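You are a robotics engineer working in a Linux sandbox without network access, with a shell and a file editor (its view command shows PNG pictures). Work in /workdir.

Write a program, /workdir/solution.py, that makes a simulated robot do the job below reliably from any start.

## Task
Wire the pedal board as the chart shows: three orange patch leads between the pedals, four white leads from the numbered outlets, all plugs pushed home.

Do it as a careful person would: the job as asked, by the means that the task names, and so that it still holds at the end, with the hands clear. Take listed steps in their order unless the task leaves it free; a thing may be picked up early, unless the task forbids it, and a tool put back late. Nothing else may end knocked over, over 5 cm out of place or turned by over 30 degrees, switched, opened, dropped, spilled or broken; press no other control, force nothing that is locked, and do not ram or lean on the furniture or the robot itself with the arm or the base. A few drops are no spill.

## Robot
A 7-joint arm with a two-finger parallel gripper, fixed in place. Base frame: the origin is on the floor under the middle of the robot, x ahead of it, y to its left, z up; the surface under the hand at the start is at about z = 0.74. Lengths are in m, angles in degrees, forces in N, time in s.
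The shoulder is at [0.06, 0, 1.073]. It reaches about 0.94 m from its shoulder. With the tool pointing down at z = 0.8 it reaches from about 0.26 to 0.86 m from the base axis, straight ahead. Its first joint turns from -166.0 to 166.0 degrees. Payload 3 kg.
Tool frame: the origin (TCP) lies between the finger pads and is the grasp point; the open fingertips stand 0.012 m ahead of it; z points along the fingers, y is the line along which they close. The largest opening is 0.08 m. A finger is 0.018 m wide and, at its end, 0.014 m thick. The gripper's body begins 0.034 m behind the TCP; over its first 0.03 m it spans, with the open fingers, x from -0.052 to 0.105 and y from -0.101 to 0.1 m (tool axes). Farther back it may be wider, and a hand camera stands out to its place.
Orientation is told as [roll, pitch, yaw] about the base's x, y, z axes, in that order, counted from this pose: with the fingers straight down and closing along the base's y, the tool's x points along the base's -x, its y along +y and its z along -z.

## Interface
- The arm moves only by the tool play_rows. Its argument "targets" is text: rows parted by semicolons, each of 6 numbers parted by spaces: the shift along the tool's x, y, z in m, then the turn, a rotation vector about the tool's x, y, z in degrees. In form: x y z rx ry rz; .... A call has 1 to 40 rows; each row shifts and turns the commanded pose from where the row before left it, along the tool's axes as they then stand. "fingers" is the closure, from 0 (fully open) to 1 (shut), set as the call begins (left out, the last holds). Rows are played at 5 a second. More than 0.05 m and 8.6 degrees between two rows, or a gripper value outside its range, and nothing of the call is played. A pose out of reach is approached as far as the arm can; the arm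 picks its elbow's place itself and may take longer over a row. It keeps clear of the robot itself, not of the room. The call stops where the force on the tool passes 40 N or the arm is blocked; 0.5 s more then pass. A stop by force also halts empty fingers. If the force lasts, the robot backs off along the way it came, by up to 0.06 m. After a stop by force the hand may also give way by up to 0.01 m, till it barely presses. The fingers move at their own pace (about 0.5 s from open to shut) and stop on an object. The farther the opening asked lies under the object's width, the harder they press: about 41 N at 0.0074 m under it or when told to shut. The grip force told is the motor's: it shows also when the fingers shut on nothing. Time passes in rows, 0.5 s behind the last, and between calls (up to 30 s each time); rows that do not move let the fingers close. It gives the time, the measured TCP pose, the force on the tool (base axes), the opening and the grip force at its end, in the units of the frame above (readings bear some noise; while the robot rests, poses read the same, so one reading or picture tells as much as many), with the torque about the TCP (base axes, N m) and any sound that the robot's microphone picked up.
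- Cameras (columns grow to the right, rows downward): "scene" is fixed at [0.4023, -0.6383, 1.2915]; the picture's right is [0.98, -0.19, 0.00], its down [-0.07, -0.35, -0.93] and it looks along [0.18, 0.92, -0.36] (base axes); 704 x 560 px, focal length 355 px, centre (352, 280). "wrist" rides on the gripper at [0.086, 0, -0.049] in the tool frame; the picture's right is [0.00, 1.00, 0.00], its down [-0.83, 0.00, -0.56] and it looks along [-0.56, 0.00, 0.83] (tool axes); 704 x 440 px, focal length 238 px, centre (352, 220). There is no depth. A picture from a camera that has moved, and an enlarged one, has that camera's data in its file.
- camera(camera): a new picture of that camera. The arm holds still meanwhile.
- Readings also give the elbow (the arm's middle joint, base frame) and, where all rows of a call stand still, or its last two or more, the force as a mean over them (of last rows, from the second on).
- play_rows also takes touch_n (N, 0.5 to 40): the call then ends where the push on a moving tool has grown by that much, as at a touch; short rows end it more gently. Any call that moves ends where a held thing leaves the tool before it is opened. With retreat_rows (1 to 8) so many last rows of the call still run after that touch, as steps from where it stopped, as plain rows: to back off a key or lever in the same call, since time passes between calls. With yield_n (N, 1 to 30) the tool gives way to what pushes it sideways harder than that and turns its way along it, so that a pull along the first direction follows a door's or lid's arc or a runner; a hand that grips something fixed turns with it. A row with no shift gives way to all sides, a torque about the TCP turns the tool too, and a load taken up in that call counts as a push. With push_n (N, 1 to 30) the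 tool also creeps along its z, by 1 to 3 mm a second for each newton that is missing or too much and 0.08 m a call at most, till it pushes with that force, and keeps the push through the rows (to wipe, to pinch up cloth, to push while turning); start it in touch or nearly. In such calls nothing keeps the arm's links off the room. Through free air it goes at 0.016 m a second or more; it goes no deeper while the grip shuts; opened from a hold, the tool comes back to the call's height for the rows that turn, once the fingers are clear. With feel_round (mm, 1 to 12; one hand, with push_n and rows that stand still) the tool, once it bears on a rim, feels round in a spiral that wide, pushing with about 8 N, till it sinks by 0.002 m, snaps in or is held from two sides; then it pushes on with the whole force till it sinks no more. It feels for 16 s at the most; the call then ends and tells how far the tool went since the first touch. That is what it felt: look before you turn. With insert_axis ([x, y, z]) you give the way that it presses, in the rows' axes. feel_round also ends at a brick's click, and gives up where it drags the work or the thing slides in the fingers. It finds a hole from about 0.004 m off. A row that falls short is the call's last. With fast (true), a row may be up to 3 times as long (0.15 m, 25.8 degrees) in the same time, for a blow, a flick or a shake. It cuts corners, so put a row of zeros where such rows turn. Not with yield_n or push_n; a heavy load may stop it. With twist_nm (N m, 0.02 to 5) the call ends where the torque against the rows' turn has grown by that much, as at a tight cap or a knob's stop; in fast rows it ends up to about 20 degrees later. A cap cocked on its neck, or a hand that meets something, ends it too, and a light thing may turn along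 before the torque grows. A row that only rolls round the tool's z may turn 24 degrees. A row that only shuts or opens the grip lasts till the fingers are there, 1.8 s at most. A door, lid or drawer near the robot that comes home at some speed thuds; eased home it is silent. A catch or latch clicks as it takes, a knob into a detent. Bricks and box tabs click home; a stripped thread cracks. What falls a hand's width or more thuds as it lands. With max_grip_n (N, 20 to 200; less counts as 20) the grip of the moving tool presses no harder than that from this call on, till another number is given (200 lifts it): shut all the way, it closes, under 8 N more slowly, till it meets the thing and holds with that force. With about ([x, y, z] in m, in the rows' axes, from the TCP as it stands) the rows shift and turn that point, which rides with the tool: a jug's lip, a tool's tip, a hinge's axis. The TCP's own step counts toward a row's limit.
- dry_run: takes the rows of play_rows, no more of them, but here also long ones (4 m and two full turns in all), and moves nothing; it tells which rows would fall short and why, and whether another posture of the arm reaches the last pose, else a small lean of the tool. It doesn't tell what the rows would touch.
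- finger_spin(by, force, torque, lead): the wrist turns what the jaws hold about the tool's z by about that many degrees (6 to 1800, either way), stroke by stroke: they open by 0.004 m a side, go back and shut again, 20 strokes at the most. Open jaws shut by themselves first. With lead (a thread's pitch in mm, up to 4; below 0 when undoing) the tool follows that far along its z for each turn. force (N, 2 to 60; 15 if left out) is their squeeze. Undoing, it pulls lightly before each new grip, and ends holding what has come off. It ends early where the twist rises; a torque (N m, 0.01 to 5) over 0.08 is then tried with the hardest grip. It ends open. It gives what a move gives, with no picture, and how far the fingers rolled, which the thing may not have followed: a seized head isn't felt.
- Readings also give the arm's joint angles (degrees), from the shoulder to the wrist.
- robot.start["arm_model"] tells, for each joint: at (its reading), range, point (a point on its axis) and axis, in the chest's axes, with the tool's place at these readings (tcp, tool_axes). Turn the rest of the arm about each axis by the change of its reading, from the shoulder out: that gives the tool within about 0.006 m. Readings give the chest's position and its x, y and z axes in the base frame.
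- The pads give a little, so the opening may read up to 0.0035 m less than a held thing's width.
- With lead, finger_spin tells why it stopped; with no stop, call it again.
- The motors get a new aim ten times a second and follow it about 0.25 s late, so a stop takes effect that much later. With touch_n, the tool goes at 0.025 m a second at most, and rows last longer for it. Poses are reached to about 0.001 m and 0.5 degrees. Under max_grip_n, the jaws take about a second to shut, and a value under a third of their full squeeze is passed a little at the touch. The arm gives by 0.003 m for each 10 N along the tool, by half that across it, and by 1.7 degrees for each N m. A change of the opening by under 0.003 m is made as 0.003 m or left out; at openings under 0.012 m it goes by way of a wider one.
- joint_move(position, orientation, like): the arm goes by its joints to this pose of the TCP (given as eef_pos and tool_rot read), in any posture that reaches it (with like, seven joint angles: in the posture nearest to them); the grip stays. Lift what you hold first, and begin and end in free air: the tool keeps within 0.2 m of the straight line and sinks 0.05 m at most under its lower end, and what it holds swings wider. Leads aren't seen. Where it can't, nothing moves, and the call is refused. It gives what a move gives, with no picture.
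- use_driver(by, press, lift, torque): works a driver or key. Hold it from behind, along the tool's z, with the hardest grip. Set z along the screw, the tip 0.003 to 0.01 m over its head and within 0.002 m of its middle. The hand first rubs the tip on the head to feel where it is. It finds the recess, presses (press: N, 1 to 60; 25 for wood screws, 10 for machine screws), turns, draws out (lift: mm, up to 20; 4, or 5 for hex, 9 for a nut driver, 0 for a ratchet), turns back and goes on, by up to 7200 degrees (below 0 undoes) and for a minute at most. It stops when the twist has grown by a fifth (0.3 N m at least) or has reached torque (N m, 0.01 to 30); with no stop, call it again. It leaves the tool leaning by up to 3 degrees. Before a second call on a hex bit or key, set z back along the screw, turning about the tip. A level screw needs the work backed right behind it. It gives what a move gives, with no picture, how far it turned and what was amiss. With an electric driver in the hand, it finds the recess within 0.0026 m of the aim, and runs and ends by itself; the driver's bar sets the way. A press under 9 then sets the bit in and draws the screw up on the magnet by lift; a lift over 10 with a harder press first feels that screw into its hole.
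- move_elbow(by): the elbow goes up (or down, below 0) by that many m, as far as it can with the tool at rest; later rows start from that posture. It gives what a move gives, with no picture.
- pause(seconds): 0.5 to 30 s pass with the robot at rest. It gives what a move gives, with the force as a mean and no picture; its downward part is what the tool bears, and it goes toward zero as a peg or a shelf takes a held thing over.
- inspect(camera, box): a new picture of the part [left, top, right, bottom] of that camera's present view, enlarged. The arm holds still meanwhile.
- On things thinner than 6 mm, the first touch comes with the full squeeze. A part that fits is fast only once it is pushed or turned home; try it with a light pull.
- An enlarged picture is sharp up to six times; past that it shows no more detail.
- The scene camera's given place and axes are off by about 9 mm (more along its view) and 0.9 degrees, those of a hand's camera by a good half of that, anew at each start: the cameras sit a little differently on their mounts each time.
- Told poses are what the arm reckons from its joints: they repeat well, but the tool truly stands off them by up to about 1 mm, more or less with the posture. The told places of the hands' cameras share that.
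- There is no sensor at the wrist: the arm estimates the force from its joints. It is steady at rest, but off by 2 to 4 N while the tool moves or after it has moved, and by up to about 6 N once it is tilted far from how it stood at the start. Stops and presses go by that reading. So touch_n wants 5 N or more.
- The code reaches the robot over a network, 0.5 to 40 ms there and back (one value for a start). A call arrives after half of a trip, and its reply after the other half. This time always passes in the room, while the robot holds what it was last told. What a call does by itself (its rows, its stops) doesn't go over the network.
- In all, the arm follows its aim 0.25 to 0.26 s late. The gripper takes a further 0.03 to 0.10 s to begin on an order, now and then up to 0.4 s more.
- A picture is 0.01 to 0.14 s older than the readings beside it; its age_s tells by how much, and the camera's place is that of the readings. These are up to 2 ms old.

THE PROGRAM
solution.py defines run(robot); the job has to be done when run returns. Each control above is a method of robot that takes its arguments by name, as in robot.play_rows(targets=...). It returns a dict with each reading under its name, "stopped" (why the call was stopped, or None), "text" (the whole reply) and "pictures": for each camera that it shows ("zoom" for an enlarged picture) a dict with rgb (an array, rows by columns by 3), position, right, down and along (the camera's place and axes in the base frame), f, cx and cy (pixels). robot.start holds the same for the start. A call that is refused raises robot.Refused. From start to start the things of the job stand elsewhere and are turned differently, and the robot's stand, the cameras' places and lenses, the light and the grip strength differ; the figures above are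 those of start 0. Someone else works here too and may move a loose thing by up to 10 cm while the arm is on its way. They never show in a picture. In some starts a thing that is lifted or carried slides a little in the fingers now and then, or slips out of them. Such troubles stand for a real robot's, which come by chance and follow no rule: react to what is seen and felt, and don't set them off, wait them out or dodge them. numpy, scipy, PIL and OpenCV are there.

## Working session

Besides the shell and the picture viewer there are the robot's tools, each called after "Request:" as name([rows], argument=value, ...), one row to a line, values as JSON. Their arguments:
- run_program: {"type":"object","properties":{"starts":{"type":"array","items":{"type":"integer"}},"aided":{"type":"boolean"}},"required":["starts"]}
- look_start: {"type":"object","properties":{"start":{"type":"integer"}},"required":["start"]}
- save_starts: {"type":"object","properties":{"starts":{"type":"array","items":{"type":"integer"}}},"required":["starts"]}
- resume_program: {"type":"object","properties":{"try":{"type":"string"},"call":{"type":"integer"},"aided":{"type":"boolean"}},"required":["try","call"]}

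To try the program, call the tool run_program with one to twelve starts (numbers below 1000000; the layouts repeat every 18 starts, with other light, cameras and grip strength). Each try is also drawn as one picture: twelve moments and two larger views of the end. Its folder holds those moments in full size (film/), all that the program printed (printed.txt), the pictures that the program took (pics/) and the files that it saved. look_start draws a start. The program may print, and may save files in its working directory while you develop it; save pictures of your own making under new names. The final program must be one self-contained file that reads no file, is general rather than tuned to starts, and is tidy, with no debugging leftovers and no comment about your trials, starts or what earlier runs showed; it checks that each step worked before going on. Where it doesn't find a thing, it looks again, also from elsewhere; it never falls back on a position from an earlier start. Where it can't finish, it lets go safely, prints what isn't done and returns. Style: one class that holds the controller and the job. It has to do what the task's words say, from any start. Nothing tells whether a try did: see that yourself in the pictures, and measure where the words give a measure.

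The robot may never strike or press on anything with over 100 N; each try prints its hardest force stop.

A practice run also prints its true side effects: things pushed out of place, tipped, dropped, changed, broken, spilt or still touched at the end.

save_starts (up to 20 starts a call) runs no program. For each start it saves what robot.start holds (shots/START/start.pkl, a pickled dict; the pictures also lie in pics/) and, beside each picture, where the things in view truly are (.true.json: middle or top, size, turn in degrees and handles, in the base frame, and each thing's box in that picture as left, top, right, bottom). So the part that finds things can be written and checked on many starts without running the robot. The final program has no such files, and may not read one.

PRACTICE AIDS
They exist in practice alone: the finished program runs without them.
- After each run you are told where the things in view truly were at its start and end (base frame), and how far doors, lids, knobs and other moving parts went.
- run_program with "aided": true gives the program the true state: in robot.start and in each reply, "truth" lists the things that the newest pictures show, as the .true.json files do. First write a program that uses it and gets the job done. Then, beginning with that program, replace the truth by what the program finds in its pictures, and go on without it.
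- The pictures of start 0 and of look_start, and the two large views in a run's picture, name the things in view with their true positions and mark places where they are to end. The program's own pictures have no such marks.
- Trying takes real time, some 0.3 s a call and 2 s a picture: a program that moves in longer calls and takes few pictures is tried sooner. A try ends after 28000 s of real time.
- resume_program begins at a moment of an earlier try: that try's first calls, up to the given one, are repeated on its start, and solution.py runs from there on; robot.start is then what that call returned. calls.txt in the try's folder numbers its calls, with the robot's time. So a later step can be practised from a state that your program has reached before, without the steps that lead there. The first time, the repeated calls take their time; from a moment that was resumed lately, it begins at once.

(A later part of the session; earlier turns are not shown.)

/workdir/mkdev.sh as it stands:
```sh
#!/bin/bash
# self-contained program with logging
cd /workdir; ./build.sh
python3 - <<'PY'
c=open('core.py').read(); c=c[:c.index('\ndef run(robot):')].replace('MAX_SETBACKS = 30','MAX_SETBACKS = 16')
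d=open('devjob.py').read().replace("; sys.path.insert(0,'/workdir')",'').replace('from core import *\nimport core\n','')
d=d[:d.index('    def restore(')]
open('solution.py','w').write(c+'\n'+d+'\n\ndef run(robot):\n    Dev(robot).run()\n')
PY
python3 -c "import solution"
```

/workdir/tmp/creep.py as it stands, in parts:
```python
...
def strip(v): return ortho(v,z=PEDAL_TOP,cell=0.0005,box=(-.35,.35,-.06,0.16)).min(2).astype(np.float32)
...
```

```bash
cd /workdir && sed -n 860,1290p core.py
```

```text
                other.cord = traces[second][-1].trail if second >= 0 else other.cord
            leads.append(Record(kind=kind, ends=sorted([plug, other], key=lambda end: end.at[0]), trace=trace.cost))
        return leads

    @staticmethod
    def seated(index):
        """The plug as it sits when it is home in a socket."""
        kind = SOCKET_KINDS[index]
        return Record(kind=kind, at=SOCKETS[index] - PLUGS[kind].half * INTO, heading=0.0, pitch=0.0, match=1.0, socket=index)

    def finished(self):
        return [wire for wire in self.wires if self.filled.issuperset(wire)]

    def boot_shows(self, index):
        """Whether the map shows the boot of a plug at a socket."""
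        shape = PLUGS[SOCKET_KINDS[index]]
        points = SOCKETS[index] + grid(np.linspace(-0.003, 0.003, 5), np.linspace(-0.004, 0.002, 3) - shape.half - shape.boot, [0])
        own = self.bench.orange if SOCKET_KINDS[index] == "patch" else self.bench.pale
        return self.on_map(self.bench, own, self.seen_at(self.bench, points)).reshape(5, 3).max(0).mean() > 0.5

    def trace_between(self, one, other):
        """The cord's trail on the map from the plug in one socket to that in another, with its cost."""
        begin, end = (self.cord_end(self.bench, self.seated(index)) for index in (one, other))
        return self.trace_cord(self.bench, SOCKET_KINDS[one], begin, [end], 1.05 * CORD_LENGTH)[0]

    def trace_wires(self):
        """The trails of the finished wires from each of their sockets.  Marks them on the map, and notes those
        whose cord is seen to run from the one socket to the other."""
        traces, trails = {wire: self.trace_between(*wire) for wire in self.finished()}, {}
        self.traced &= set(traces)
        for wire, trace in traces.items():
            trails.update(zip(wire, (trace.trail[:39], trace.trail[::-1][:39])))
            if trace.cost < 40:
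                self.traced.add(wire)
                self.draw_on_map(self.bench, self.bench.wired[SOCKET_KINDS[wire[0]]], trace.trail, 1, 0.006)
        return trails

    def swapped_sockets(self):
        """Two sockets whose plugs are plainly seen to belong each in the other, or none."""
        for layer in self.bench.wired.values():
            layer[:] = 0
        cost = functools.cache(lambda one, other: self.trace_between(one, other).cost)
        for (a, b), (c, d) in itertools.combinations(self.finished(), 2):
            for one, other in ((c, d), (d, c)) if SOCKET_KINDS[a] == SOCKET_KINDS[c] else ():
                if cost(a, one) + cost(other, b) < min(cost(a, b) + cost(c, d) - 20, 50):
                    return b, one
        return ()

    def arch(self, trail):
        """Points in space along the trail of a seated plug's cord, which leaves it level and sinks to the bench."""
        heights = np.maximum(SOCKET_Z - 0.00085 * np.arange(len(trail)), MAP_Z)[:, None]
        share = (heights - MAP_Z) / (self.bench.eye[2] - MAP_Z)
        return np.hstack([trail[:, :2] + share * (self.bench.eye[:2] - trail[:, :2]), heights])

    def look_down(self, eye, lean, **options):
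        """Brings the camera to a place, or as far behind it as reach calls for, and points it at what lies below."""
        for ease in range(0, 40, 3):
            axes = attitude(0, lean + ease)
            position = eye - axes @ CAMERA_AT - eye[2] * np.tan(np.radians(0.8 * ease)) * INTO
            if self.stretch(position, axes) < MAX_STRETCH - 0.005:
                break
        self.travel((position, axes), **options)

    def look_over(self, aside=0.0):
        """Checks the board's place, maps the bench and brings the list of leads up to date; tells whether it could."""
        self.get_clear()
        for _ in range(4):
            self.look_down(OVERVIEW, -22)
            view = self.shoot()
            if self.follow_board(view.picture):
                break
        else:
            return False
        if aside:
            self.look_down(OVERVIEW + aside * ALONG, -22)
            view = self.shoot()
        views = [view] + [self.shoot_at(np.array([side, -0.16, 0]), 2.1) for side in (-0.19, 0.19)]
        self.bench = self.map_bench(views, (0, -0.21), (0.92, 0.46), 0.001)
        for index in sorted(self.filled):
            if not self.boot_shows(index) and self.stands_out([index])[index] is None:
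                self.filled.discard(index)
                self.home.discard(index)
        trails = self.trace_wires()
        kinds = sorted({SOCKET_KINDS[wire[0]] for wire in self.wires if not self.filled.issuperset(wire)})
        plugs = self.find_plugs(self.bench, kinds)
        self.leads = [lead for kind in kinds for lead in self.pair_plugs(self.bench, kind, plugs)]
        trails.update({end.socket: end.cord[:40] for lead in self.leads for end in lead.ends if end.socket is not None})
        self.arches = {index: self.arch(trail) for index, trail in trails.items()}
        return True

    # ------------------------------------------------------------------ taking a plug

    def stretch(self, position, axes):
        """How far the wrist is from the shoulder."""
        wrist = position - 0.2104 * axes[:, 2] - self.to_board(self.shoulder, axes)[0]
        lengthwise = wrist @ axes[:, 2]
        return np.hypot(lengthwise, np.linalg.norm(wrist - lengthwise * axes[:, 2]) - 0.088)

    @staticmethod
    @functools.cache
    def hand_points(opening):
        """Points on the fingers and on the lower side of the hand, in the tool's frame."""
        x, share, z, side = grid([-0.0095, 0, 0.0095], np.linspace(0, 1, 5), np.linspace(FINGER_AHEAD, -0.03, 8), [-1, 1]).T
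        thickness = np.interp(z, [-0.018, FINGER_AHEAD], [0.026, FINGER_THICK])
        body = [grid([-0.02, -0.01, 0, 0.01, 0.02], np.linspace(-0.1, 0.1, 41), [-0.036]),
                grid([-0.026, 0.026], np.linspace(-0.102, 0.102, 5), [-0.06]), grid([-0.053], [-0.035, 0, 0.035], [-0.044]),
                grid([0.097], [-0.02, 0.02], [-0.047]), grid([0.114], [-0.02, 0.02], [-0.07])]
        return np.vstack([np.column_stack([x, side * (opening / 2 + share * thickness), z])] + body)

    def headroom(self, position, axes, opening, from_above=True):
        """The least height of the hand above the board, the plugs in it and, for all but the fingers, the leads."""
        points = self.hand_points(opening)
        x, y, z = (position + points @ axes.T).T
        ground = np.where(points[:, 2] > -0.033, -1.0, 0.012)
        for front, height in ((-0.01, 0.023), (-0.002, PEDAL_TOP + 0.001), (0.04, 0.09)):
            ground[(y > front) & (np.abs(x) < BOARD_HALF + 0.005)] = height
        for index in self.filled:
            shape = PLUGS[SOCKET_KINDS[index]]
            radius = np.select([y > -2 * shape.half - 0.002, y > -shape.half - shape.boot - STIFF_CORD],
                               [shape.radius + 0.001, 0.005], 0)
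            crest = np.sqrt(np.maximum(radius ** 2 - (x - SOCKET_X[index]) ** 2, 0))
            near = (crest > 0) & (from_above | (z > SOCKET_Z - radius - 0.004))
            ground[near] = np.maximum(ground[near], SOCKET_Z + crest[near])
        return (z - ground).min()

    def socket_attitude(self, index, lean):
        """The tool's axes for pushing a plug into a socket, rolled as far as reach calls for."""
        side = np.sign(self.to_board(self.shoulder, np.eye(3))[0][0] - SOCKET_X[index])
        for roll in range(9):
            axes = attitude(0, lean, side * roll)
            if self.stretch(SOCKETS[index] - 0.015 * INTO, axes) < MAX_STRETCH:
                break
        return axes

    @staticmethod
    def standing(point, heading, lean):
        """The pose in which the fingertips stand on the bench and close on a point that lies low over it."""
        slant = np.radians(lean)
        rise = FINGER_AHEAD * np.cos(slant) + FINGER_HALF_WIDTH * abs(np.sin(slant)) + 0.0003
        position = point - direction(heading) * (rise - MAP_Z) * np.tan(slant)
        return np.r_[position[:2], rise], attitude(heading, lean)

    def grasp_pose(self, plug, along, heading, lean):
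        """The pose for closing on a place along a plug; it is raised as far as the plug is."""
        position, axes = self.standing(plug.at + along * direction(plug.heading), heading, lean)
        position[2] += max(0, plug.at[2] - 0.005 * np.sin(np.radians(plug.pitch)) - PLUGS[plug.kind].radius - 0.0015)
        return position, axes

    def clutter(self, bench, plug):
        """The places, one for each square millimetre, where low things other than a plug and its cord cover a map."""
        shape, forward = PLUGS[plug.kind], direction(plug.heading)
        middle, sight = self.seen_at(bench, plug.at), bench.eye - plug.at
        widening = np.hypot(1, sight @ np.cross(forward, UP) / sight[2])
        others = (cv2.erode(bench.covered, None) > 0.6).astype(np.uint8)
        lines = [(plug.cord[:40], shape.cord + 0.001), (middle + np.outer([-shape.boot, 0], forward), 0.004),
                 (middle + np.outer([0.003 - shape.half, shape.half - 0.003], forward), shape.radius),
                 (middle + np.outer([0, shape.tip], forward), shape.pin)]
        for line, radius in lines + [(self.seen_at(bench, arch[arch[:, 2] > 0.025]), 0.005) for arch in self.arches.values()]:
            self.draw_on_map(bench, others, line, 0, 2 * (radius * widening + 0.001 + bench.cell))
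        stride = round(0.001 / bench.cell)
        spots = np.argwhere(others[::stride, ::stride])[:, ::-1] * [0.001, -0.001] + bench.corner[:2]
        return spots[np.linalg.norm(spots - plug.at[:2], axis=1) < 0.3]

    @staticmethod
    def area_in(spots, point, heading, back, ahead, half_width):
        """How many of the places lie in a rectangle that is laid along a heading."""
        x, y = direction(heading)[:2]
        along, sideways = np.array([[x, y], [y, -x]]) @ (spots - point[:2]).T
        return np.count_nonzero((along > back) & (along < ahead) & (np.abs(sideways) < half_width))

    def area_under(self, spots, point, heading, opening):
        reach = FINGER_HALF_WIDTH + 0.0015
        return self.area_in(spots, point, heading, -reach, reach, opening / 2 + FINGER_THICK + 0.001)

    def arch_room(self, places, axes, opening):
        """How far the nearest arching cord passes outside the fingertips, for each of some places of the hand."""
        x, y = direction(heading_of(-axes[:, 0]))[:2]
        points = np.vstack([np.ones((1, 3)), *self.arches.values()])
        gaps = np.abs((points - places[..., None, :])[..., :2] @ np.array([[x, y], [y, -x]]))
        return (gaps - [FINGER_HALF_WIDTH, opening / 2 + FINGER_THICK]).max(-1).min(-1)

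    def strains_wire(self, start, position, axes, opening):
        """Whether fingers that come down inside the loop of a finished wire would pull it tight at a later pose."""
        x, y = direction(heading_of(-axes[:, 0]))[:2]
        corners = position[:2] + grid([-1, 1], [-1, 1]) * [FINGER_HALF_WIDTH, opening / 2 + FINGER_THICK] @ [[x, y], [y, -x]]
        for one, other in self.finished():
            loop = np.float32(np.vstack([self.arches[one], self.arches[other][::-1]])[:, :2])
            if cv2.pointPolygonTest(loop, tuple(start[:2]), True) > -0.003:
                hull = cv2.convexHull(np.float32(np.vstack([corners, loop[[0, -1]]])))
                if cv2.arcLength(hull, True) - np.linalg.norm(loop[0] - loop[-1]) > CORD_LENGTH - 0.02:
                    return True
        return False

    def plan_entry(self, position, axes, opening):
        """The way down to a pose, with its cost.  A cord that arches over it would hook on the pads if it got
        between them, so the fingers then come down shut at an entry beside it and push it off with their backs."""
        if self.arch_room(position, axes, opening) > 0 and self.headroom(position, axes, opening) > 0:
            return 0, None
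        if self.headroom(position, axes, opening, from_above=False) > 0:
            offsets = grid(*[np.arange(-0.045, 0.046, 0.005)] * 2, [0])
            costs = 1.5 + 60 * np.linalg.norm(offsets, axis=1) + 900 * np.maximum(0.004 - self.arch_room(position + offsets, axes, 0), 0)
            for number in np.argsort(costs)[:25]:
                entry = position + offsets[number]
                if (self.stretch(entry, axes) < MAX_STRETCH + 0.003 and self.headroom(entry, axes, 0.002) > 0
                        and self.headroom((entry + position) / 2, axes, 0.002, from_above=False) > 0
                        and not self.strains_wire(entry, position, axes, opening)):
                    return costs[number], entry
        return np.inf, None

    def plan_grasp(self, plug, spots, index, limit):
        """The cheapest way under a limit to take a plug for a socket.  Where cords are in the way, the fingers land
        beside them and push them off on their way along the plug; where the hand lacks room, they close askew."""
        shape, forward = PLUGS[plug.kind], direction(plug.heading)
        spots = spots[np.linalg.norm(spots - plug.at[:2], axis=1) < 0.1]
        wide = 2 * shape.radius + 0.008
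        ways = [(abs(along + 0.002) * 150 + tight * 200 + abs(skew) / 12, along, along, skew,
                 wide / np.cos(np.radians(skew)) + 2 * FINGER_HALF_WIDTH * np.tan(np.radians(abs(skew))) - tight)
                for along in (-0.002, 0.001, -0.005, -0.008) for tight in (0, 0.003) for skew in (0, -12, 12, -24, 24, -36, 36)]
        astray = np.abs((plug.cord[:9, :2] - plug.at[:2]) @ np.cross(forward, UP)[:2]) > 0.0035
        straight = shape.boot + 0.005 * np.r_[astray, True].argmax()
        for place in np.arange(FINGER_HALF_WIDTH - straight, shape.tip + 0.03, 0.003):
            opening = wide - 0.002 if abs(place) < shape.half + 0.012 else 0.013 if place < shape.tip + 0.012 else 0.002
            ways += [(2.5 + abs(place) * 60 + abs(along + 0.002) * 150, along, place, 0, opening) for along in (-0.002, -0.008)]
        ways = sorted((cost + min(self.area_under(spots, plug.at + place * forward, plug.heading + skew, opening) / 6, 10)
                       + self.turn_cost(plug.at, plug.heading + skew), along, place, plug.heading + skew, opening)
                      for cost, along, place, skew, opening in ways)
        ahead = self.area_in(spots, plug.at, plug.heading, 0, shape.tip + 0.005, shape.radius + 0.005)
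        behind = self.area_in(spots, plug.at, plug.heading, -0.05, 0, shape.radius + 0.005)
        crossed = min(ahead / 20, 2) + min(behind / 20, 2) + min(ahead / 15, behind / 15, 4)
        best = Record(cost=limit, grasp=None)
        for lean in (0, 3, 6, 9, 12, 15, 18, 21, 24, -6, -12, -18):
            short = self.stretch(SOCKETS[index] - 0.015 * INTO, self.socket_attitude(index, lean - plug.pitch)) - MAX_STRETCH
            for cost, along, place, heading, opening in ways:
                cost += crossed + ((lean - plug.pitch) / 15) ** 2 + max(short, 0) * 400
                if cost >= best.cost or not LEANS[0] + 3 < lean - plug.pitch < LEANS[1] - 3:
                    break
                grasp, landing = self.grasp_pose(plug, along, heading, lean), self.grasp_pose(plug, place, heading, lean)
                if self.stretch(*grasp) > MAX_STRETCH + 0.003 or self.headroom(*grasp, max(wide, opening), from_above=False) <= 0:
                    continue
                extra, entry = self.plan_entry(*landing, opening)
                start = landing[0] if entry is None else entry
                back = shape.tip + 0.005 if ahead > 8 or place < along - 0.004 else 0.012
                if forward[1] < 0 and self.headroom(grasp[0] - back * forward + 0.005 * UP, grasp[1], wide - 0.008) <= 0:
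                    back = 0.0
                if cost + extra < best.cost and not self.strains_wire(start, grasp[0] - back * forward, grasp[1], wide - 0.008):
                    best = Record(cost=cost + extra, lean=lean, grasp=grasp, landing=landing, entry=entry, opening=opening,
                                  wide=wide, back=back)
        return best

    def look_close(self, plug, aside):
        """Finds a plug again from close above; returns it with the view and what lies round it, or None."""
        self.look_down(np.array([plug.at[0] + aside, min(plug.at[1], -0.06), 0.2]), -15)
        view = self.shoot_at(plug.at, 2.2)
        bench = self.map_bench([view], plug.at, (0.24, 0.2), 0.0005)
        known = [end for lead in self.leads for end in lead.ends if end.match > 0 and end is not plug and end.socket is None]
        within, angle = (0.025, 30) if plug.match > 0 else (0.06, 70)
        for found in self.find_plugs(bench, [plug.kind]):
            if (np.linalg.norm(found.at - plug.at) < within and abs(wrap(found.heading - plug.heading)) < angle
                    and not any(end.kind == found.kind and np.linalg.norm(end.at - found.at) < 0.007 for end in known)):
                found.cord = self.trace_cord(bench, plug.kind, self.cord_end(bench, found), length=0.07)[0].trail
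                return found, view, self.clutter(bench, found)
        return None

    def grip(self, kind):
        """Grips a plug with full force, but not so far that a cord alone would be crushed; tells whether it is held."""
        self.set_opening(2 * PLUGS[kind].radius - 0.0078)
        return self.holding(kind)

    def holding(self, kind):
        return -0.0036 < self.reading["finger_gap"] - 2 * PLUGS[kind].radius < 0.0005

    def rise(self, back=0.0):
        """Draws the open fingers back by that much and rises clear of the board."""
        position, axes = self.aimed()
        path = []
        if back > 0.002:
            path = [position + 0.002 * UP, position + 0.002 * UP - back * direction(heading_of(-axes[:, 0]))]
        path.append(np.r_[([position] + path)[-1][:2], max(position[2] + 0.02, 0.1)])
        self.ease(*[(point, axes) for point in path])

    def let_go(self, opening=0.02, back=0.0):
        self.set_opening(max(opening, self.reading["finger_gap"] + 0.005))
        self.rise(back)

    def get_clear(self):
        """Takes the empty hand up by touch.  If a cord hangs on a finger, gives it slack and turns the hand so
        that it can slide off."""
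        low, axes = self.aimed()
        for heading, opening in ((0, 0.002), (80, 0.06), (-75, 0.06), (120, 0.06), (0, 0.06)):
            if not self.wary or self.ease((np.array([low[0], min(low[1], -0.12), 0.24]), axes)):
                break
            low = np.array([low[0], max(low[1], -0.11), 0.1])
            self.move((low, axes))
            axes = attitude(heading)
            self.travel((low, axes), opening=opening)
        self.wary = False

    def land(self, position, axes, opening=None, entry=None):
        """Lowers the fingers to a pose, by touch wherever they could meet something; tells whether they got near it."""
        near = self.arch_room(position, axes, 0.03) < 0.008
        self.wary |= near
        first = position if entry is None else entry + SKIM * UP
        if entry is not None:
            self.travel((entry + 0.06 * UP, axes), opening=0.002)
        self.move((np.r_[first[:2], position[2] + 0.06], axes), (np.r_[first[:2], max(first[2] + 0.024, 0.062 * near)], axes),
                  opening=opening if entry is None else None)
        self.move((first, axes), touch_n=9)
        if entry is not None:
            self.move((position + SKIM * UP, axes), touch_n=9)
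            if np.linalg.norm(self.pose()[0] - position - SKIM * UP) > 0.004:
                return False
            self.set_opening(opening)
            if self.reading["finger_gap"] < opening - 0.003:
                self.set_opening(0.002)
                return False
            self.move((position, axes), touch_n=9)
        return self.pose()[0][2] < position[2] + 0.007

    def grasp_limit(self, index):
        """The cost up to which a grasp for a socket is tried; it grows as easier ways fail."""
        return 8 + 2 * min(self.attempts["take", index] + self.attempts["tug", index], 5)

    def take(self, plug, index):
        """Grasps a plug that lies on the bench and lifts it; returns how it is held, or None."""
        tries = self.attempts["take", index]
        found = self.look_close(plug, (0, -0.04, 0.04)[tries % 3])
        if found is None:
            return None
        plug, view, spots = found
        limit = self.grasp_limit(index)
        plan = self.plan_grasp(plug, spots, index, limit + 2)
        if plan.grasp is None:
            return None
        if not self.travel((plan.grasp[0] + 0.065 * UP, plan.grasp[1]), opening=plan.opening):
            self.travel(self.aimed())
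        plug = self.fit_lying([view, self.shoot_at(plug.at, 2.5)], plug)
        plan = self.plan_grasp(plug, spots, index, limit)
        if plug.match < 0.25 or plan.grasp is None:
            return None
        (position, axes), landing = plan.grasp, plan.landing[0]
        clear = 0.0016 * UP * (np.linalg.norm(position - landing) > 0.001)
        there = self.land(landing + clear, axes, plan.opening, plan.entry)
        if there and clear.any():
            self.set_opening(plan.wide)
            self.move((position + clear, axes), touch_n=12)
            there = np.linalg.norm(self.pose()[0] - position) < 0.008
            if there:
                self.move((self.aimed()[0] - clear, axes), touch_n=9)
        taken_at = self.pose()[0]
        if not (there and self.grip(plug.kind)):
            if there:
                self.set_opening(plan.wide)
            self.rise((taken_at - landing) @ direction(plug.heading))
            return None
        self.source = taken_at - plan.back * direction(plug.heading), axes
        if not self.draw_out(plug.kind, plan.back):
            self.move((np.r_[self.pose()[0][:2], taken_at[2] + 0.002], axes), touch_n=9)
            self.let_go()
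            return None
        return Record(kind=plug.kind, at=(plug.at - taken_at) @ axes * [1, 0, 1], lean=plan.lean - plug.pitch)

    def put_down(self, kind, position, axes):
        """Lays the plug that is in the hand on the bench and lets go of it."""
        if self.holding(kind):
            here, level = self.aimed()
            self.travel((np.array([here[0], min(here[1], -0.05 - PLUGS[kind].tip), CARRY_Z]), level),
                        (np.r_[position[:2], CARRY_Z], axes))
            self.land(position + 0.002 * UP, axes)
        self.let_go()

    def draw_out(self, kind, back):
        """Draws a grasped plug backward from under what lies across its pin or hangs over it, and then up.
        Tells whether nothing held it back."""
        position, axes = self.aimed()
        forward = direction(heading_of(-axes[:, 0]))
        low = position - back * forward + 0.005 * UP
        tip = low + PLUGS[kind].tip * forward
        overhung = any(abs(SOCKET_X[index] - tip[0]) < 0.025 for index in self.filled)
        low[1] -= max(tip[1] + (0.06 if overhung else 0.02), 0)
        return self.ease((low, axes), (np.r_[low[:2], CARRY_Z], axes)) or not self.holding(kind)

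    # ------------------------------------------------------------------ freeing a plug

    def plan_pinches(self, plug, spots):
        """The places along a plug's cord where the fingers can pinch it, each in its cheapest way."""
        for number, (x, y, heading) in list(enumerate(plug.cord))[:36:2]:
            point, ways = np.array([x, y, 0.0]), []
            crossings = min(self.area_in(spots, point, heading, -0.03, 0.03, 0.008) / 40, 2)
            for skew, lean in itertools.product((0, -25, 25), (0, 12, 24)):
                facing = wrap(heading + skew + (180 if abs(wrap(heading + skew - 15)) > 90 else 0))
                ways.append((self.area_under(spots, point, facing, PINCH) / 5 + abs(skew) / 20 + lean / 15, facing, lean))
            for cost, facing, lean in sorted(ways):
                pose = self.standing(point, facing, lean)
                extra, entry = self.plan_entry(*pose, PINCH) if self.stretch(*pose) < MAX_STRETCH else (np.inf, None)
                if extra < 5:
                    yield Record(cost=cost + extra + crossings, run=0.005 * number, point=point, heading=heading + 180,
                                 facing=facing, lean=lean, pose=pose, entry=entry)
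                    break

    def plan_tug(self, plug, other):
        """Where to pinch a plug's cord and where to drag it, so that the plug comes to lie in the open."""
        shape, spots = PLUGS[plug.kind], self.clutter(self.bench, plug)
        jitter, plans = np.random.default_rng(self.setbacks), []
        for pinch in self.plan_pinches(plug, spots):
            for way, distance in itertools.product(range(90, 271, 22), (0.04, 0.06, 0.08, 0.11)):
                goal = pinch.point + distance * direction(way)
                heading = heading_of(plug.at - goal)
                laid = goal + (pinch.run + shape.boot) * direction(heading)
                moved = (plug.at - laid) @ direction(heading)
                taut = other.socket is not None and (
                    np.linalg.norm(goal - other.at + shape.boot * INTO) > CORD_LENGTH - pinch.run - 0.04)
                if taut or moved < 0.025 or goal[1] < -0.33 or not self.on_top(laid + grid([-0.02, 0.02], [-0.05, 0], [0])).all():
                    continue
                cost = pinch.cost + 12 * pinch.run + 10 * distance + 25 * max(laid[1] + 0.22, 0) + jitter.random()
                cost += min(self.area_in(spots, laid, heading, -0.025, shape.tip, 0.03) / 60, 5) + max(abs(heading - 15) - 50, 0) / 10
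                cost += self.area_in(spots, pinch.point, way, 0.01, distance + 0.01, 0.018) / 50
                facing = np.clip(pinch.facing + np.clip(wrap(heading - pinch.heading), -45, 45), -75, 105)
                plans.append(Record(cost=cost, pinch=pinch.pose, entry=pinch.entry, release=self.standing(goal, facing, pinch.lean)))
        for plan in sorted(plans, key=lambda plan: plan.cost):
            start = plan.pinch[0] if plan.entry is None else plan.entry
            if self.headroom(*plan.release, PINCH) > 0 and not self.strains_wire(start, *plan.release, PINCH):
                return plan
        return None

    def tug(self, plug, other):
        """Drags a plug that cannot be taken where it lies to a better place, by its cord."""
        plan = self.plan_tug(plug, other)
        if plan is None:
            return
        position, axes = plan.pinch
        self.travel((position + 0.12 * UP, axes), (position + 0.06 * UP, axes), opening=PINCH)
```

```bash
cd /workdir && sed -n 1290,1725p core.py
```

```text
        self.travel((position + 0.12 * UP, axes), (position + 0.06 * UP, axes), opening=PINCH)
        if self.land(position, axes, PINCH, plan.entry):
            self.set_opening(2 * PLUGS[plug.kind].cord - 0.0012)
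            goal, turned = plan.release
            if self.move((position + 0.01 * UP, axes), (goal + 0.01 * UP, turned), touch_n=7):
                self.move((goal + 0.004 * UP, turned))
            self.set_opening(PINCH)
        self.wary = True
        self.rise()

    # ------------------------------------------------------------------ plugging in

    def carry(self, held, *poses):
        """Moves with a plug in the hand and tells whether it has come along freely."""
        return self.holding(held.kind) and self.ease(*poses) and self.holding(held.kind)

    def sight(self, held, index, spread):
        """Measures the plug in the hand, near where it is thought to be, and the socket if it shows."""
        position, axes = self.pose()
        view = self.shoot_at(position + axes @ (held.at - [0.01, 0, 0]), 3.2)
        pixel = self.spot_socket(view, index, 0.0035)
        return self.fit_held(view, held, spread), None if pixel is None else cast(view, pixel, SOCKETS[index], UP)

    def fit_to_push(self, held, index):
        """Whether the plug's pose in the hand is known and leaves the hand room at the socket."""
        axes = self.socket_attitude(index, held.lean)
        position = self.seated(index).at - axes @ (held.at * [1, 0, 1]) - 0.002 * INTO
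        room = self.headroom(position, axes, 2 * PLUGS[held.kind].radius) + 0.002 * (1 + min(self.attempts["push", index], 3))
        return held.match > 0.36 and LEANS[0] < held.lean < LEANS[1] and room > 0

    def line_up(self, held, index):
        """Brings a plug before a socket and measures both, from afar and again from near.  Returns how it is
        held and the socket's place, or None."""
        shape = PLUGS[held.kind]
        side = 1 if self.pose()[0][0] > SOCKET_X[index] else -1
        for look, (aside, back) in enumerate(((0.012 * side, 0.1), (-0.012 * side, 0.115), (0.02 * side, 0.11))):
            if not self.carry(held, (np.array([SOCKET_X[index] + aside, -back - shape.half, CARRY_Z]), attitude())):
                return None
            held, socket = self.sight(held, index, (0.003, 0.0006, 0.0018, 11))
            if not self.fit_to_push(held, index) or (socket is None and look < 2):
                continue
            socket = SOCKETS[index] if socket is None else socket
            level = self.socket_attitude(index, held.lean)
            near = socket - max(shape.tip + 0.025, 0.058) * INTO - level @ held.at
            if not self.carry(held, (np.r_[near[:2], CARRY_Z - 0.008] - 0.012 * INTO, level), (near, level)):
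                return None
            again, nearer = self.sight(held, index, (0.0012, 0.0005, 0.0008, 3))
            if np.linalg.norm(again.at - held.at) < 0.002 and abs(again.lean - held.lean) < 3 and again.match > 0.7 * held.match:
                held.at, held.lean = (again.at + held.at) / 2, (again.lean + held.lean) / 2
                return held, socket if nearer is None else nearer
            position, axes = self.aimed()
            self.carry(held, (np.r_[position[:2], CARRY_Z - 0.008] - 0.012 * INTO, axes))
        return None

    def feed(self, position, axes, limit):
        """Moves toward the board by touch; tells whether the way was free."""
        for _ in range(3):
            if self.move((position, axes), touch_n=limit) or self.force()[1] < -7:
                break
        return self.force()[1] > -7

    def press(self, position, axes, overruns):
        """Presses toward the board, step by step past a place, until a plug snaps; then eases off.  The arm sags
        under the load and would make the plug bind, so the aim is steered against that and then wiggled."""
        steer, wiggle = (self.aimed()[0] - position) * [1, 0, 1] + 0.001 * UP, []
        for overrun in overruns:
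            aim = position + overrun * INTO + np.clip(steer, -0.0035, 0.0035)
            self.move((aim, axes), *[(aim + 0.0017 * way, axes) for way in wiggle], touch_n=38)
            if self.snapped or self.force()[1] < -35:
                break
            steer += (position - self.pose()[0] + 0.00012 * self.force()) * [0.8, 0, 0.8]
            wiggle = [UP, ALONG, -UP, -ALONG, UP, 0, 0]
        self.move((np.array([position[0], self.pose()[0][1] - 0.0005, position[2]]), axes))

    def shove(self, index, socket, axes):
        """With the fingers loosely round a plug in its socket, grips its boot and presses its body from behind.
        Tells whether there is a plug."""
        shape = PLUGS[SOCKET_KINDS[index]]
        behind = socket - 2 * shape.half * INTO - axes @ [-FINGER_HALF_WIDTH, 0, 0.007]
        behind[1] -= 0.005 * max(axes[1, 2], 0)
        self.travel((behind - 0.008 * INTO, axes))
        out = self.fit_seated(self.shoot_at(socket - 0.015 * INTO, 3.2), index)
        if out is None:
            return False
        self.move((behind - (socket[1] + out + 0.004) * INTO, axes))
        self.set_opening(0.0035)
        self.press(behind + max(0.002 - socket[1] - out, 0) * INTO, axes, np.arange(0.002, 0.0141, 0.003))
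        self.set_opening(2 * shape.radius + 0.005)
        return True

    def push_in(self, held, index, socket):
        """Feeds a plug into its socket and pushes until it snaps; tells whether it found the hole."""
        shape = PLUGS[held.kind]
        pin = shape.tip - shape.half
        axes = self.socket_attitude(index, held.lean)
        mouth = socket - shape.tip * INTO - axes @ held.at
        self.snapped = False
        if self.feed(mouth - 0.004 * INTO, axes, 8):
            lag = (self.aimed()[0] - self.pose()[0]) * [0.7, 0, 0.7]
            self.feed(mouth + lag + (0.004 + 0.3 * pin) * INTO, axes, 11)
        if self.pose()[0][1] < mouth[1] + 0.002 and not self.snapped:
            return False
        self.press(mouth + pin * INTO, axes, (0.003, 0.006, 0.008))
        self.set_opening(2 * shape.radius + 0.005)
        for _ in range(2):
            if not self.snapped and not self.shove(index, socket, axes):
                return True
        self.filled.add(index)
        if self.snapped:
            self.home.add(index)
        return True

    def insert(self, held, index):
        """Pushes the plug that is in the hand into a socket, or else puts it back; tells whether it is in."""
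        for up in (0, 0, 0.0012, -0.0012):
            lined = self.line_up(held, index)
            if lined is None:
                break
            held, socket = lined
            if self.push_in(held, index, socket + up * UP):
                self.rise()
                return index in self.filled
            position, axes = self.aimed()
            self.move((position - 0.025 * INTO, axes))
        self.attempts["push", index] += self.holding(held.kind)
        self.put_down(held.kind, *self.source)
        return False

    def plug_in(self, plug, index):
        """Takes a plug from the bench and pushes it into a socket; tells whether it is in."""
        held = self.take(plug, index)
        slipped = held is not None and not self.holding(held.kind)
        if held is not None and self.insert(held, index):
            vars(plug).update(vars(self.seated(index)))
            return True
        self.attempts["take", index] += not slipped
        return False

    def bare_place(self, index):
        """A bare place on the bench, well behind a socket."""
        places = grid(np.arange(-0.3, 0.301, 0.01), np.arange(-0.22, -0.15, 0.01), [0])
        under = self.on_map(self.bench, np.maximum(self.bench.covered, ~self.bench.top),
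                            places[:, None] + grid(np.linspace(-0.03, 0.03, 15), np.linspace(-0.03, 0.04, 15), [0]), 1)
        wish = np.array([1.2 * SOCKET_X[index], -0.2, 0])
        return places[np.argmin(under.mean(1) + np.linalg.norm(places - wish, axis=1))]

    def straddle(self, position, axes, opening):
        """Lowers the open fingers round a plug in its socket; tells whether they got there.  If a cord lies across
        the plug, they come down farther back and push it ahead."""
        for back in (0, 0.02, 0.035):
            start = position - back * INTO
            self.travel((start + 0.1 * UP, axes), (start + 0.06 * UP, axes), opening=opening)
            if self.land(start, axes):
                self.feed(position, axes, 12)
                return self.pose()[0][1] > position[1] - 0.015
            self.rise()
        return False

    def pull_out(self, index, out=0.0):
        """Draws a plug that stands out by that much out of its socket; returns how it is held, or None."""
        plug = self.seated(index)
        shape = PLUGS[plug.kind]
        lean = next((lean for lean in range(0, 16, 3) if self.stretch(plug.at, self.socket_attitude(index, lean)) < MAX_STRETCH), 15)
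        axes = self.socket_attitude(index, lean)
        held = Record(kind=plug.kind, at=np.array([0, 0, 0.006]), lean=lean)
        middle = plug.at - out * INTO
        if self.straddle(middle - axes @ held.at, axes, 2 * shape.radius + 0.006) and self.grip(plug.kind):
            position = self.pose()[0]
            held.at[0] = (middle - position) @ axes[:, 0]
            for back in (0.004, 0.008, 0.012, shape.tip - shape.half + 0.02):
                self.move((position - back * INTO, axes), touch_n=38)
        if not self.holding(plug.kind):
            self.let_go()
            return None
        self.filled.discard(index)
        self.home.discard(index)
        self.source = self.standing(self.bare_place(index), 0, lean)
        return held

    def lay_back(self, index):
        """Pulls a plug out and lays it down farther back, which draws its lead away from the board."""
        held = self.pull_out(index)
        if held is not None:
            self.put_down(held.kind, *self.source)

    def stands_out(self, indices):
        """How far the plugs in some neighbouring sockets stand out, with None for each that isn't there.
        Those that don't look home get a second and a third look."""
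        outs, middle = dict.fromkeys(indices), SOCKET_X[indices].mean()
        for aside, back in ((0, 0.04), (0.025, 0.03), (-0.025, 0.05)):
            doubtful = [index for index, out in outs.items() if out is None or out > SEATED_WITHIN]
            if doubtful:
                self.travel((np.array([middle + aside, -back, 0.13]), attitude()), opening=FULL_OPENING)
                view = self.shoot_at(np.array([middle, -0.02, SOCKET_Z]), 2.2)
                for index in doubtful:
                    seen = [out for out in (outs[index], self.fit_seated(view, index)) if out is not None]
                    outs[index] = min(seen, default=None)
        return outs

    def check_seats(self, indices):
        """Looks at the plugs in some sockets and puts those in anew that aren't home; tells whether all were."""
        faults = {}
        for group in np.array_split(np.arange(16), 4):
            group = [index for index in group if index in indices]
            if group:
                faults.update({index: out for index, out in self.stands_out(group).items()
                               if out is None or out > SEATED_WITHIN or index not in self.home})
        for index, out in faults.items():
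            self.home.discard(index)
            if out is None:
                self.filled.discard(index)
                continue
            held = self.pull_out(index, max(out, 0))
            if held is not None:
                self.insert(held, index)
        return not faults
    # ------------------------------------------------------------------ choosing the order

    @staticmethod
    def lie(ends, cord=None):
        """Points along a lead with these plugs, as (x, y, how much they hinder a grasp, extra room that they need).
        Unless its cord is given, that is taken to be the hairpin into which it springs."""
        shape = PLUGS[ends[0].kind]
        ways = np.array([direction(end.heading)[:2] for end in ends])
        boots = np.array([end.at[:2] for end in ends]) - shape.boot * ways
        if cord is None:
            chord = boots[1] - boots[0]
            back = unit(chord[::-1] * [1, -1])
            bend = boots.mean(0) - back * np.sign(back @ ways.sum(0)) * np.sqrt(max(0.16 ** 2 - chord @ chord / 4, 0))
            share = np.linspace(0, 1, 18)[:, None]
            cord = np.vstack([boot + (share * share - share) * 0.12 * way + share * share * (bend - boot)
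                              for boot, way in zip(boots, ways)])
        fixed = any(end.socket is not None for end in ends)
        parts = [(cord[:, :2], 6 if fixed else 2.5, 0)]
        for end, way in zip(ends, ways):
            body = end.at[:2] + np.linspace(-shape.boot, shape.tip, 7)[:, None] * way
            parts.append((body, 4, 0.004) if end.socket is None else (body, 14, 0.02))
        return np.vstack([np.column_stack([points, np.tile(rest, (len(points), 1))]) for points, *rest in parts])

    @staticmethod
    def hindrance(plug, line, blur):
        """What it costs to grasp a plug next to a lead."""
        x, y = direction(plug.heading)[:2]
        along, sideways = np.abs(np.array([[x, y], [y, -x]]) @ (line[:, :2] - plug.at[:2]).T)
        gaps = np.hypot(np.maximum(along - 0.01, 0), np.maximum(sideways - 0.012 - line[:, 3], 0))
        return float((line[:, 2] * np.exp(-(gaps / blur) ** 2)).max())

    def landing(self, plug, other, index):
        """Where a lead's other plug comes to lie when its first goes into a socket: the springy cord pushes it
        aside and ahead, and turns it away from that socket."""
        side, back = np.sign(other.at[0] - plug.at[0]), -plug.at[1] - 0.075
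        spread = 0.075 + 0.35 * back if plug.kind == "patch" else np.clip(0.05 + 0.55 * back, 0.04, 0.1)
        apart = side * (other.at[0] - SOCKET_X[index])
        push = 0.012 * np.logaddexp(0, (spread - apart) / 0.012) - max(apart - 0.28, 0)
        at = other.at + [side * push, min(max(push, 0), -0.045 - other.at[1]), 0]
        veer = min(250 * (apart + push) - 350 * at[1] - 19, 85)
        return Record(kind=plug.kind, at=at, heading=-side * veer, socket=None)

    def outermost(self, x):
        """Whether a plug that lies there is out of the way of all wires."""
        used = SOCKET_X[np.ravel(self.wires)]
        return not used.min() - 0.025 < x < used.max() + 0.025

    def scripts(self, lead, wire):
        """The ways to make a wire of a lead, each a list of steps."""
        made = self.lie([self.seated(index) for index in wire])

        def last_step(plug, other, index, blur):
            return Record(plug=plug, other=other, index=index, fee=0, after=made, blur=blur,
                          wait=0.3 if self.outermost(plug.at[0]) else 2.5)

        scripts = []
        for (plug, other), (first, second) in itertools.product((lead.ends, lead.ends[::-1]), (wire, wire[::-1])):
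            if plug.socket == first:
                scripts.append([last_step(other, plug, second, 0.01)])
            elif plug.socket is None and other.socket is None:
                side, lands = np.sign(other.at[0] - plug.at[0]), self.landing(plug, other, first)
                closing = side * (SOCKET_X[first] - plug.at[0])
                ahead = lands.at + np.outer([-0.02, 0, 0.02], direction(lands.heading))
                fee = 130 * max(closing - 0.01, 0) + 20 * abs(closing)
                fee += (2 + 20 * np.ptp(SOCKET_X[list(wire)])) * ((first == wire[0]) != (side > 0))
                fee += 8 * (1 - self.on_top(ahead).mean())
                fee += min(self.turn_cost(lands.at, lands.heading), 4) + 6 * self.attempts["lay back", second]
                scripts.append([Record(plug=plug, other=other, index=first, fee=fee, blur=0.01, wait=0,
                                       after=self.lie([self.seated(first), lands])), last_step(lands, None, second, 0.018)])
        return scripts

    def remedy(self, step):
        """The cheapest way to go about a step right now, and its cost."""
        plug, begun = step.plug, step.other.socket is not None
        take = 6.5
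        if plug.match > 0:
            plan = self.plan_grasp(plug, self.clutter(self.bench, plug), step.index, self.grasp_limit(step.index))
            take = plan.cost + 20 * max(0.65 - plug.match, 0) + 8 * (plan.grasp is None)
        ways = (("take", take, 4), ("tug", 7 if begun else 5.5, 2), ("lay back", 14 if begun else np.inf, 6))
        return min((cost + rise * self.attempts[what, step.index], what) for what, cost, rise in ways)

    def next_step(self):
        """Anneals an order of all that is left in which few plugs get buried; returns its first step, or None."""
        made = [self.lie([self.seated(index) for index in wire], np.vstack([self.arches[index] for index in wire]))
                for wire in self.finished()]
        lines = [self.lie(lead.ends, lead.ends[0].cord if lead.trace < 40 else None) for lead in self.leads]
        options = [{wire: self.scripts(lead, wire) for wire in self.wires if SOCKET_KINDS[wire[0]] == lead.kind
                    and self.filled.intersection(wire) == {end.socket for end in lead.ends} - {None}} for lead in self.leads]
        known = {}

        def once(function, *things):
            key = (function, *map(id, things))
            if key not in known:
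                known[key] = function(*things)
            return known[key]

        def beside(step, line):
            return self.hindrance(step.plug, line, step.blur)

        def beside_made(step):
            return sum(beside(step, line) for line in made)

        def total(order, picks):
            left, lying, cost = [list(options[number][wire][way]) for number, (wire, way) in enumerate(picks)], list(lines), 0
            for place, number in enumerate(order):
                step, lying[number] = left[number].pop(0), None
                cost += step.fee + sum(steps[0].wait for other, steps in enumerate(left) if steps and other != number)
                if place == 0:
                    cost += once(self.remedy, step)[0]
                else:
                    cost += 1 + once(beside_made, step) + sum(once(beside, step, line) for line in lying if line is not None)
                lying[number] = step.after
            return cost

        def vary(order, picks):
            order, picks, number = list(order), list(picks), random.integers(len(picks))
            chance = random.random()
            if chance < 0.5:
                wire = list(options[number])[random.integers(len(options[number]))]
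                picks = [(picks[number][0], random.integers(4)) if old == wire else (old, way) for old, way in picks]
                picks[number] = wire, random.integers(len(options[number][wire]))
            if chance > 0.7:
                order.insert(random.integers(len(order)), order.pop(random.integers(len(order))))
            elif chance > 0.35:
                rest = [other for other in order if other != number]
                place = random.integers(len(rest) + 1)
                order = rest[:place] + [number] * order.count(number) + rest[place:]
            return order, picks

        if not self.leads:
            return None
        random, picks = np.random.default_rng(0), []
        for wires in options:
            picks.append((next(wire for wire in wires if wire not in dict(picks)), 0))
        plan = [number for number, (wire, _) in enumerate(picks) for _ in options[number][wire][0]], picks
        cost = total(*plan)
        best = cost, plan
        for heat in np.tile(np.geomspace(4, 0.1, 250 * len(plan[0])), 4):
            trial = vary(*plan)
            trial_cost = total(*trial)
            if trial_cost < cost + heat * random.exponential():
                cost, plan = trial_cost, trial
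                best = min(best, (cost, plan))
        order, picks = best[1]
        step = options[order[0]][picks[order[0]][0]][picks[order[0]][1]][0]
        step.cost, step.what = once(self.remedy, step)
        return step

    # ------------------------------------------------------------------ the job

    def do_step(self, step):
        """Carries out a step and tells whether a plug went in."""
        if step.what == "take":
            return self.plug_in(step.plug, step.index)
        if step.what == "tug":
            self.tug(step.plug, step.other)
        else:
            self.lay_back(step.other.socket)
        self.attempts[step.what, step.index] += 1
        self.attempts["take", step.index] = min(self.attempts["take", step.index], 1)
        return False

    def wire_board(self):
        """Makes all wires; returns what stood in the way, or None once every plug has been seen to be home."""
        if not any(self.survey_board() for _ in range(3)):
            return "the pedal board was not found"
        if not self.read_chart():
            return "the chart could not be read"
        latest = None
        while self.setbacks < MAX_SETBACKS:
            if not self.look_over((0, 0.12, -0.12)[self.setbacks % 3]):
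                return "the pedal board was lost from view"
            untraced = any(latest in wire and wire not in self.traced for wire in self.finished())
            if untraced and self.attempts["trace", latest] < 3:
                self.attempts["trace", latest] += 1
                if self.attempts["trace", latest] == 3:
                    self.lay_back(latest)
            elif len(self.filled) == 2 * len(self.wires):
                swapped = self.swapped_sockets()
                if not swapped and self.check_seats(self.filled):
                    return None
                for index in swapped:
                    self.lay_back(index)
                    self.look_over()
                self.leads = []
            else:
                step = self.next_step()
                if step is not None and self.do_step(step):
                    latest = step.index
                    if latest in self.home or (self.look_over() and self.check_seats({latest})):
                        continue
            self.setbacks += 1
        return "too many attempts failed"

    def withdraw(self):
        """Lays down what the hand may still hold and takes the open hand clear of the board."""
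        kind = next((kind for kind in PLUGS if self.holding(kind)), None)
        if kind is not None and self.source is not None and self.pose()[0][2] > 0.06:
            self.put_down(kind, *self.source)
        else:
            self.let_go()
        if self.names is not None:
            self.get_clear()
            self.look_down(OVERVIEW, -22, opening=FULL_OPENING)

    def run(self):
        try:
            trouble = self.wire_board()
        except self.robot.Refused as refusal:
            trouble = f"the robot refused a move ({refusal})"
            self.aim = self.measured_in_base()
        self.withdraw()
        print("All plugs are home." if trouble is None else f"Not done: {trouble}.")
        for wire in self.wires:
            state = "not wired" if not self.home.issuperset(wire) else "wired" if wire in self.traced else "cord not confirmed"
            print(f"{SOCKET_NAMES[wire[0]]} to {SOCKET_NAMES[wire[1]]}: {state}")


def run(robot):
    PedalBoardJob(robot).run()
```

```bash
cd /workdir && cp -r src tmp/src_v8 && tail -c 200 src/20_board.py | cat -A | tail -4; head -3 src/25_chart.py | cat -A; tail -2 src/25_chart.py | cat -A; head -2 src/30_fit.py | cat -A; tail -2 src/60_plug.py | cat -A; head -2 src/70_job.py | cat -A; cat devjob.py
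```

```text
told @ self.mount[:3]), f=lens["f"],$
                      axes=axes @ told @ Rotation.from_rotvec(self.mount[3:]).as_matrix(),$
                      centre=np.array([lens["cx"], lens["cy"]]) - 0.5)$
$
$
    # ------------------------------------------------------------------ reading the chart$
$
        self.wires = next(filter(None, readings), [])$
        return bool(self.wires)$
    # ------------------------------------------------------------------ a plug's exact pose$
$
                self.insert(held, index)$
        return not faults$
    # ------------------------------------------------------------------ choosing the order$
$
import sys,time,pickle,json,os,inspect; sys.path.insert(0,'/workdir')
from core import *
import core
np.set_printoptions(precision=2,suppress=True,linewidth=200)
SKIP=('time','eef_pos','tool_rot','contact_force','moment','finger_gap','grip_force','joint angles','elbow','chest position','chest axes','mean force',"joints allow a turn about the tool's z of",'stops so far')
def fp(p): return '%s(%.0f,%.0f,%.1f|%.0f%s m%.2f)'%(p.kind[:2],*(p.at*1e3),p.heading,',%.0f'%p.pitch if p.pitch else '',p.match) if getattr(p,'socket',None) is None else 'S%d'%p.socket
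def fh(h): return 'held(%.1f,%.1f,%.1f lean %.1f m%.2f)'%(*(h.at*1e3),h.lean,getattr(h,'match',0))
def caller(skip):
    f=sys._getframe(2)
    while f.f_code.co_name in skip: f=f.f_back
    return f.f_code.co_name
class Spy:
    def __init__(s,robot): s.r=robot; s.start=robot.start; s.truth=None; s.Refused=robot.Refused
    def __getattr__(s,n):
        def call(**k):
            r=getattr(s.r,n)(**k)
            if n in('camera','inspect'): s.truth=r.get('truth')
            return r
        return call
class Dev(PedalBoardJob):
    KEEP=('home','traced','arches','filled','names','leads','wires','dheld','dplug','dindex','attempts','setbacks')
    def __init__(s,robot):
        super().__init__(Spy(robot)); s.t0=time.time(); s.f=open('log.txt','w'); s.nshot=0
    def say(s,*a):
        print(*a,file=s.f,flush=True)
    def play(s,rows,goal,opening=None,**o):
        t=time.time(); ok=super().play(rows,goal,opening=opening,**o); r=s.reading
        p,R=s.pose()
        extra=[l[:60] for l in r['text'].split('\n') if l.split(':')[0] not in SKIP]
        s.say('    [%s] t%.0f n%d'%(caller(('move','ease','<genexpr>','travel','set_opening','play','carry','look_down')),r['time'],len(rows)),'at',(p*1e3).round(1),'err',((p-goal[0])*1e3).round(1),'%.1f'%np.degrees(Rotation.from_matrix(R@goal[1].T).magnitude()),'F',s.force().round(0),'gap %.1f'%(r['finger_gap']*1e3),'q4 %.0f'%r['joint angles'][3],*([o] if o else []),*extra,'r%.0f'%(time.time()-t))
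        return ok
    def shoot(s,box=None):
        v=super().shoot(box); who=caller(('shoot_at','<listcomp>'))
        rec=dict(picture=v.picture,who=who,board=s.board.copy(),mount=s.mount.copy(),truth=s.robot.truth or [],reading={k:x for k,x in s.reading.items() if k not in('pictures','truth')},
                 state=pickle.dumps({k:x for k,x in s.__dict__.items() if k in s.KEEP}))
        pickle.dump(rec,open('s%03d.pkl'%s.nshot,'wb')); s.say('    shot',s.nshot,who); s.nshot+=1
        return v
    def survey_board(s):
        r=super().survey_board(); s.say('SURVEY',r,s.board*[1e3,1e3,1e3,1],s.mount[:3]*1e3,np.degrees(s.mount[3:])); return r
    def look_over(s,*a):
        r=super().look_over(*a); s.say('OVER s%d'%(s.nshot-3),' '.join('%s-%s:%.0f'%(fp(l.ends[0]),fp(l.ends[1]),l.trace) for l in s.leads),'' if r else 'FAILED'); return r
    def follow_board(s,picture):
        sh=s.name_shifts(s.view_of(picture)); b=s.board.copy(); r=super().follow_board(picture)
        if not r: s.say('BOARD moved',None if sh is None else (sh*1e3).round(1).tolist(),(s.board-b)*[1e3,1e3,1e3,1])
        return r
    def next_step(s):
        t=time.time(); r=super().next_step()
        if r is None: s.say('STEP none'); return r
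        s.dindex=r.index
        s.say('STEP',r.what,fp(r.plug),'->',r.index,'cost %.1f'%r.cost,'s%d'%s.nshot,'cpu %.1f'%(time.time()-t)); return r
    def plug_in(s,plug,index):
        r=super().plug_in(plug,index); s.say('RESULT',index,r,'t %.0f real %.0f'%(s.reading['time'],time.time()-s.t0)); return r
    def look_close(s,plug,*a):
        r=super().look_close(plug,*a); s.say('  close',r and fp(r[0])); return r
    def fit_lying(s,*a,**k):
        r=super().fit_lying(*a,**k); s.say('  lying',fp(r)); return r
    def plan_grasp(s,p,*a):
        r=super().plan_grasp(p,*a)
        if caller(())=='take': s.say('  plan',r.grasp and 'cost %.1f lean %d skew %.0f slide %.0f open %.0f back %.0f'%(r.cost,r.lean,wrap(heading_of(-r.grasp[1][:,0])-p.heading),(r.grasp[0]-r.landing[0])@direction(p.heading)*1e3,r.opening*1e3,r.back*1e3)+('' if r.entry is None else ' ENTRY %s'%((r.entry-r.landing[0])[:2]*1e3).round()))
        return r
    def plan_tug(s,*a):
        r=super().plan_tug(*a); s.say('  tug',r and 'cost %.1f from %s %.0f to %s %.0f'%(r.cost,(r.pinch[0]*1e3).round(),heading_of(-r.pinch[1][:,0]),(r.release[0]*1e3).round(),heading_of(-r.release[1][:,0]))); return r
    def take(s,*a):
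        r=super().take(*a); s.dheld=r; s.say('  take',r and fh(r),'gap %.1f'%(s.reading['finger_gap']*1e3)); return r
    def line_up(s,held,index):
        r=super().line_up(held,index)
        s.say('  lined',r and (fh(r[0]),((r[1]-SOCKETS[index])*1e3).round(1).tolist()))
        if r: s.dheld=r[0]
        return r
    def sight(s,held,index,*a):
        r=super().sight(held,index,*a); s.say('  sight',fh(r[0]),None if r[1] is None else ((r[1]-SOCKETS[index])*1e3).round(1).tolist()); return r
    def push_in(s,held,index,socket):
        r=super().push_in(held,index,socket); s.say('  push',r,'home' if index in s.home else 'NOT HOME','filled' if index in s.filled else 'EMPTY'); return r
    def fit_seated(s,view,index):
        r=super().fit_seated(view,index); s.say('  seated',index,r if r is None else '%.1f'%(r*1e3)); return r
    def pull_out(s,index,*a):
        r=super().pull_out(index,*a); s.say('  pull',index,r is not None); return r
    def chart_wires(s,view):
        r=super().chart_wires(view); s.say('CHART s%d'%(s.nshot-1),r); return r
    def check_seats(s,idx):
        s.say('SEATS s%d'%s.nshot,sorted(idx)); r=super().check_seats(idx); s.say('CHECKED',r); return r
    def run(s):
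        import io,contextlib
        o=io.StringIO()
        with contextlib.redirect_stdout(o): super().run()
        s.say('DONE',len(s.home),s.setbacks,dict(+s.attempts)); print(o.getvalue().split('\n')[0],'home',len(s.home),'traced',len(s.traced),'setbacks',s.setbacks)
    def restore(s,run,n):
        rec=pickle.load(open('/workdir/runs/%s/s%03d.pkl'%(run,n),'rb')); s.board=rec['board']; s.mount=rec['mount']; s.__dict__.update(pickle.loads(rec['state']))
        s.survey_board=lambda: True; s.read_chart=lambda: True
```

```bash
cd /workdir && python3 - <<'E'
import glob,re
for f in sorted(glob.glob('src/[0-9]*.py')):
    t=open(f).read().strip('\n')+'\n'
    if not f.endswith('70_job.py'): t+='\n'
    open(f,'w').write(t)
E
./mkdev.sh && grep -n -B2 '# -----' core.py | head -50; python3 -m pyflakes core.py 2>&1 | head; awk 'length>130' core.py | wc -l;  awk 'length>120' core.py | wc -l
```

```text
151-        self.shoulder = np.array(robot.start["chest position"]) + robot.start["arm_model"]["point"][0]
152-
153:    # ------------------------------------------------------------------ moving
--
238-        return self.play([np.zeros(6)], self.aimed(), opening=opening)
239-
240:    # ------------------------------------------------------------------ pictures
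--
254-        return self.view_of(self.robot.inspect(camera="wrist", box=[int(v) for v in box])["pictures"]["zoom"])
255-
256:    # ------------------------------------------------------------------ finding the board
--
479-                      centre=np.array([lens["cx"], lens["cy"]]) - 0.5)
480-
481:    # ------------------------------------------------------------------ reading the chart
--
547-        return bool(self.wires)
548-
549:    # ------------------------------------------------------------------ a plug's exact pose
--
656-        return 0.002 + offsets[0] if match > 0.4 else None
657-
658:    # ------------------------------------------------------------------ finding the leads
--
947-        return True
948-
949:    # ------------------------------------------------------------------ taking a plug
--
1238-        return self.ease((low, axes), (np.r_[low[:2], CARRY_Z], axes)) or not self.holding(kind)
1239-
1240:    # ------------------------------------------------------------------ freeing a plug
--
1297-        self.rise()
1298-
1299:    # ------------------------------------------------------------------ plugging in
--
1504-        return not faults
1505-
1506:    # ------------------------------------------------------------------ choosing the order
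--
1652-        return step
1653-
1654:    # ------------------------------------------------------------------ the job
python3.13: No module named pyflakes
5
45
```

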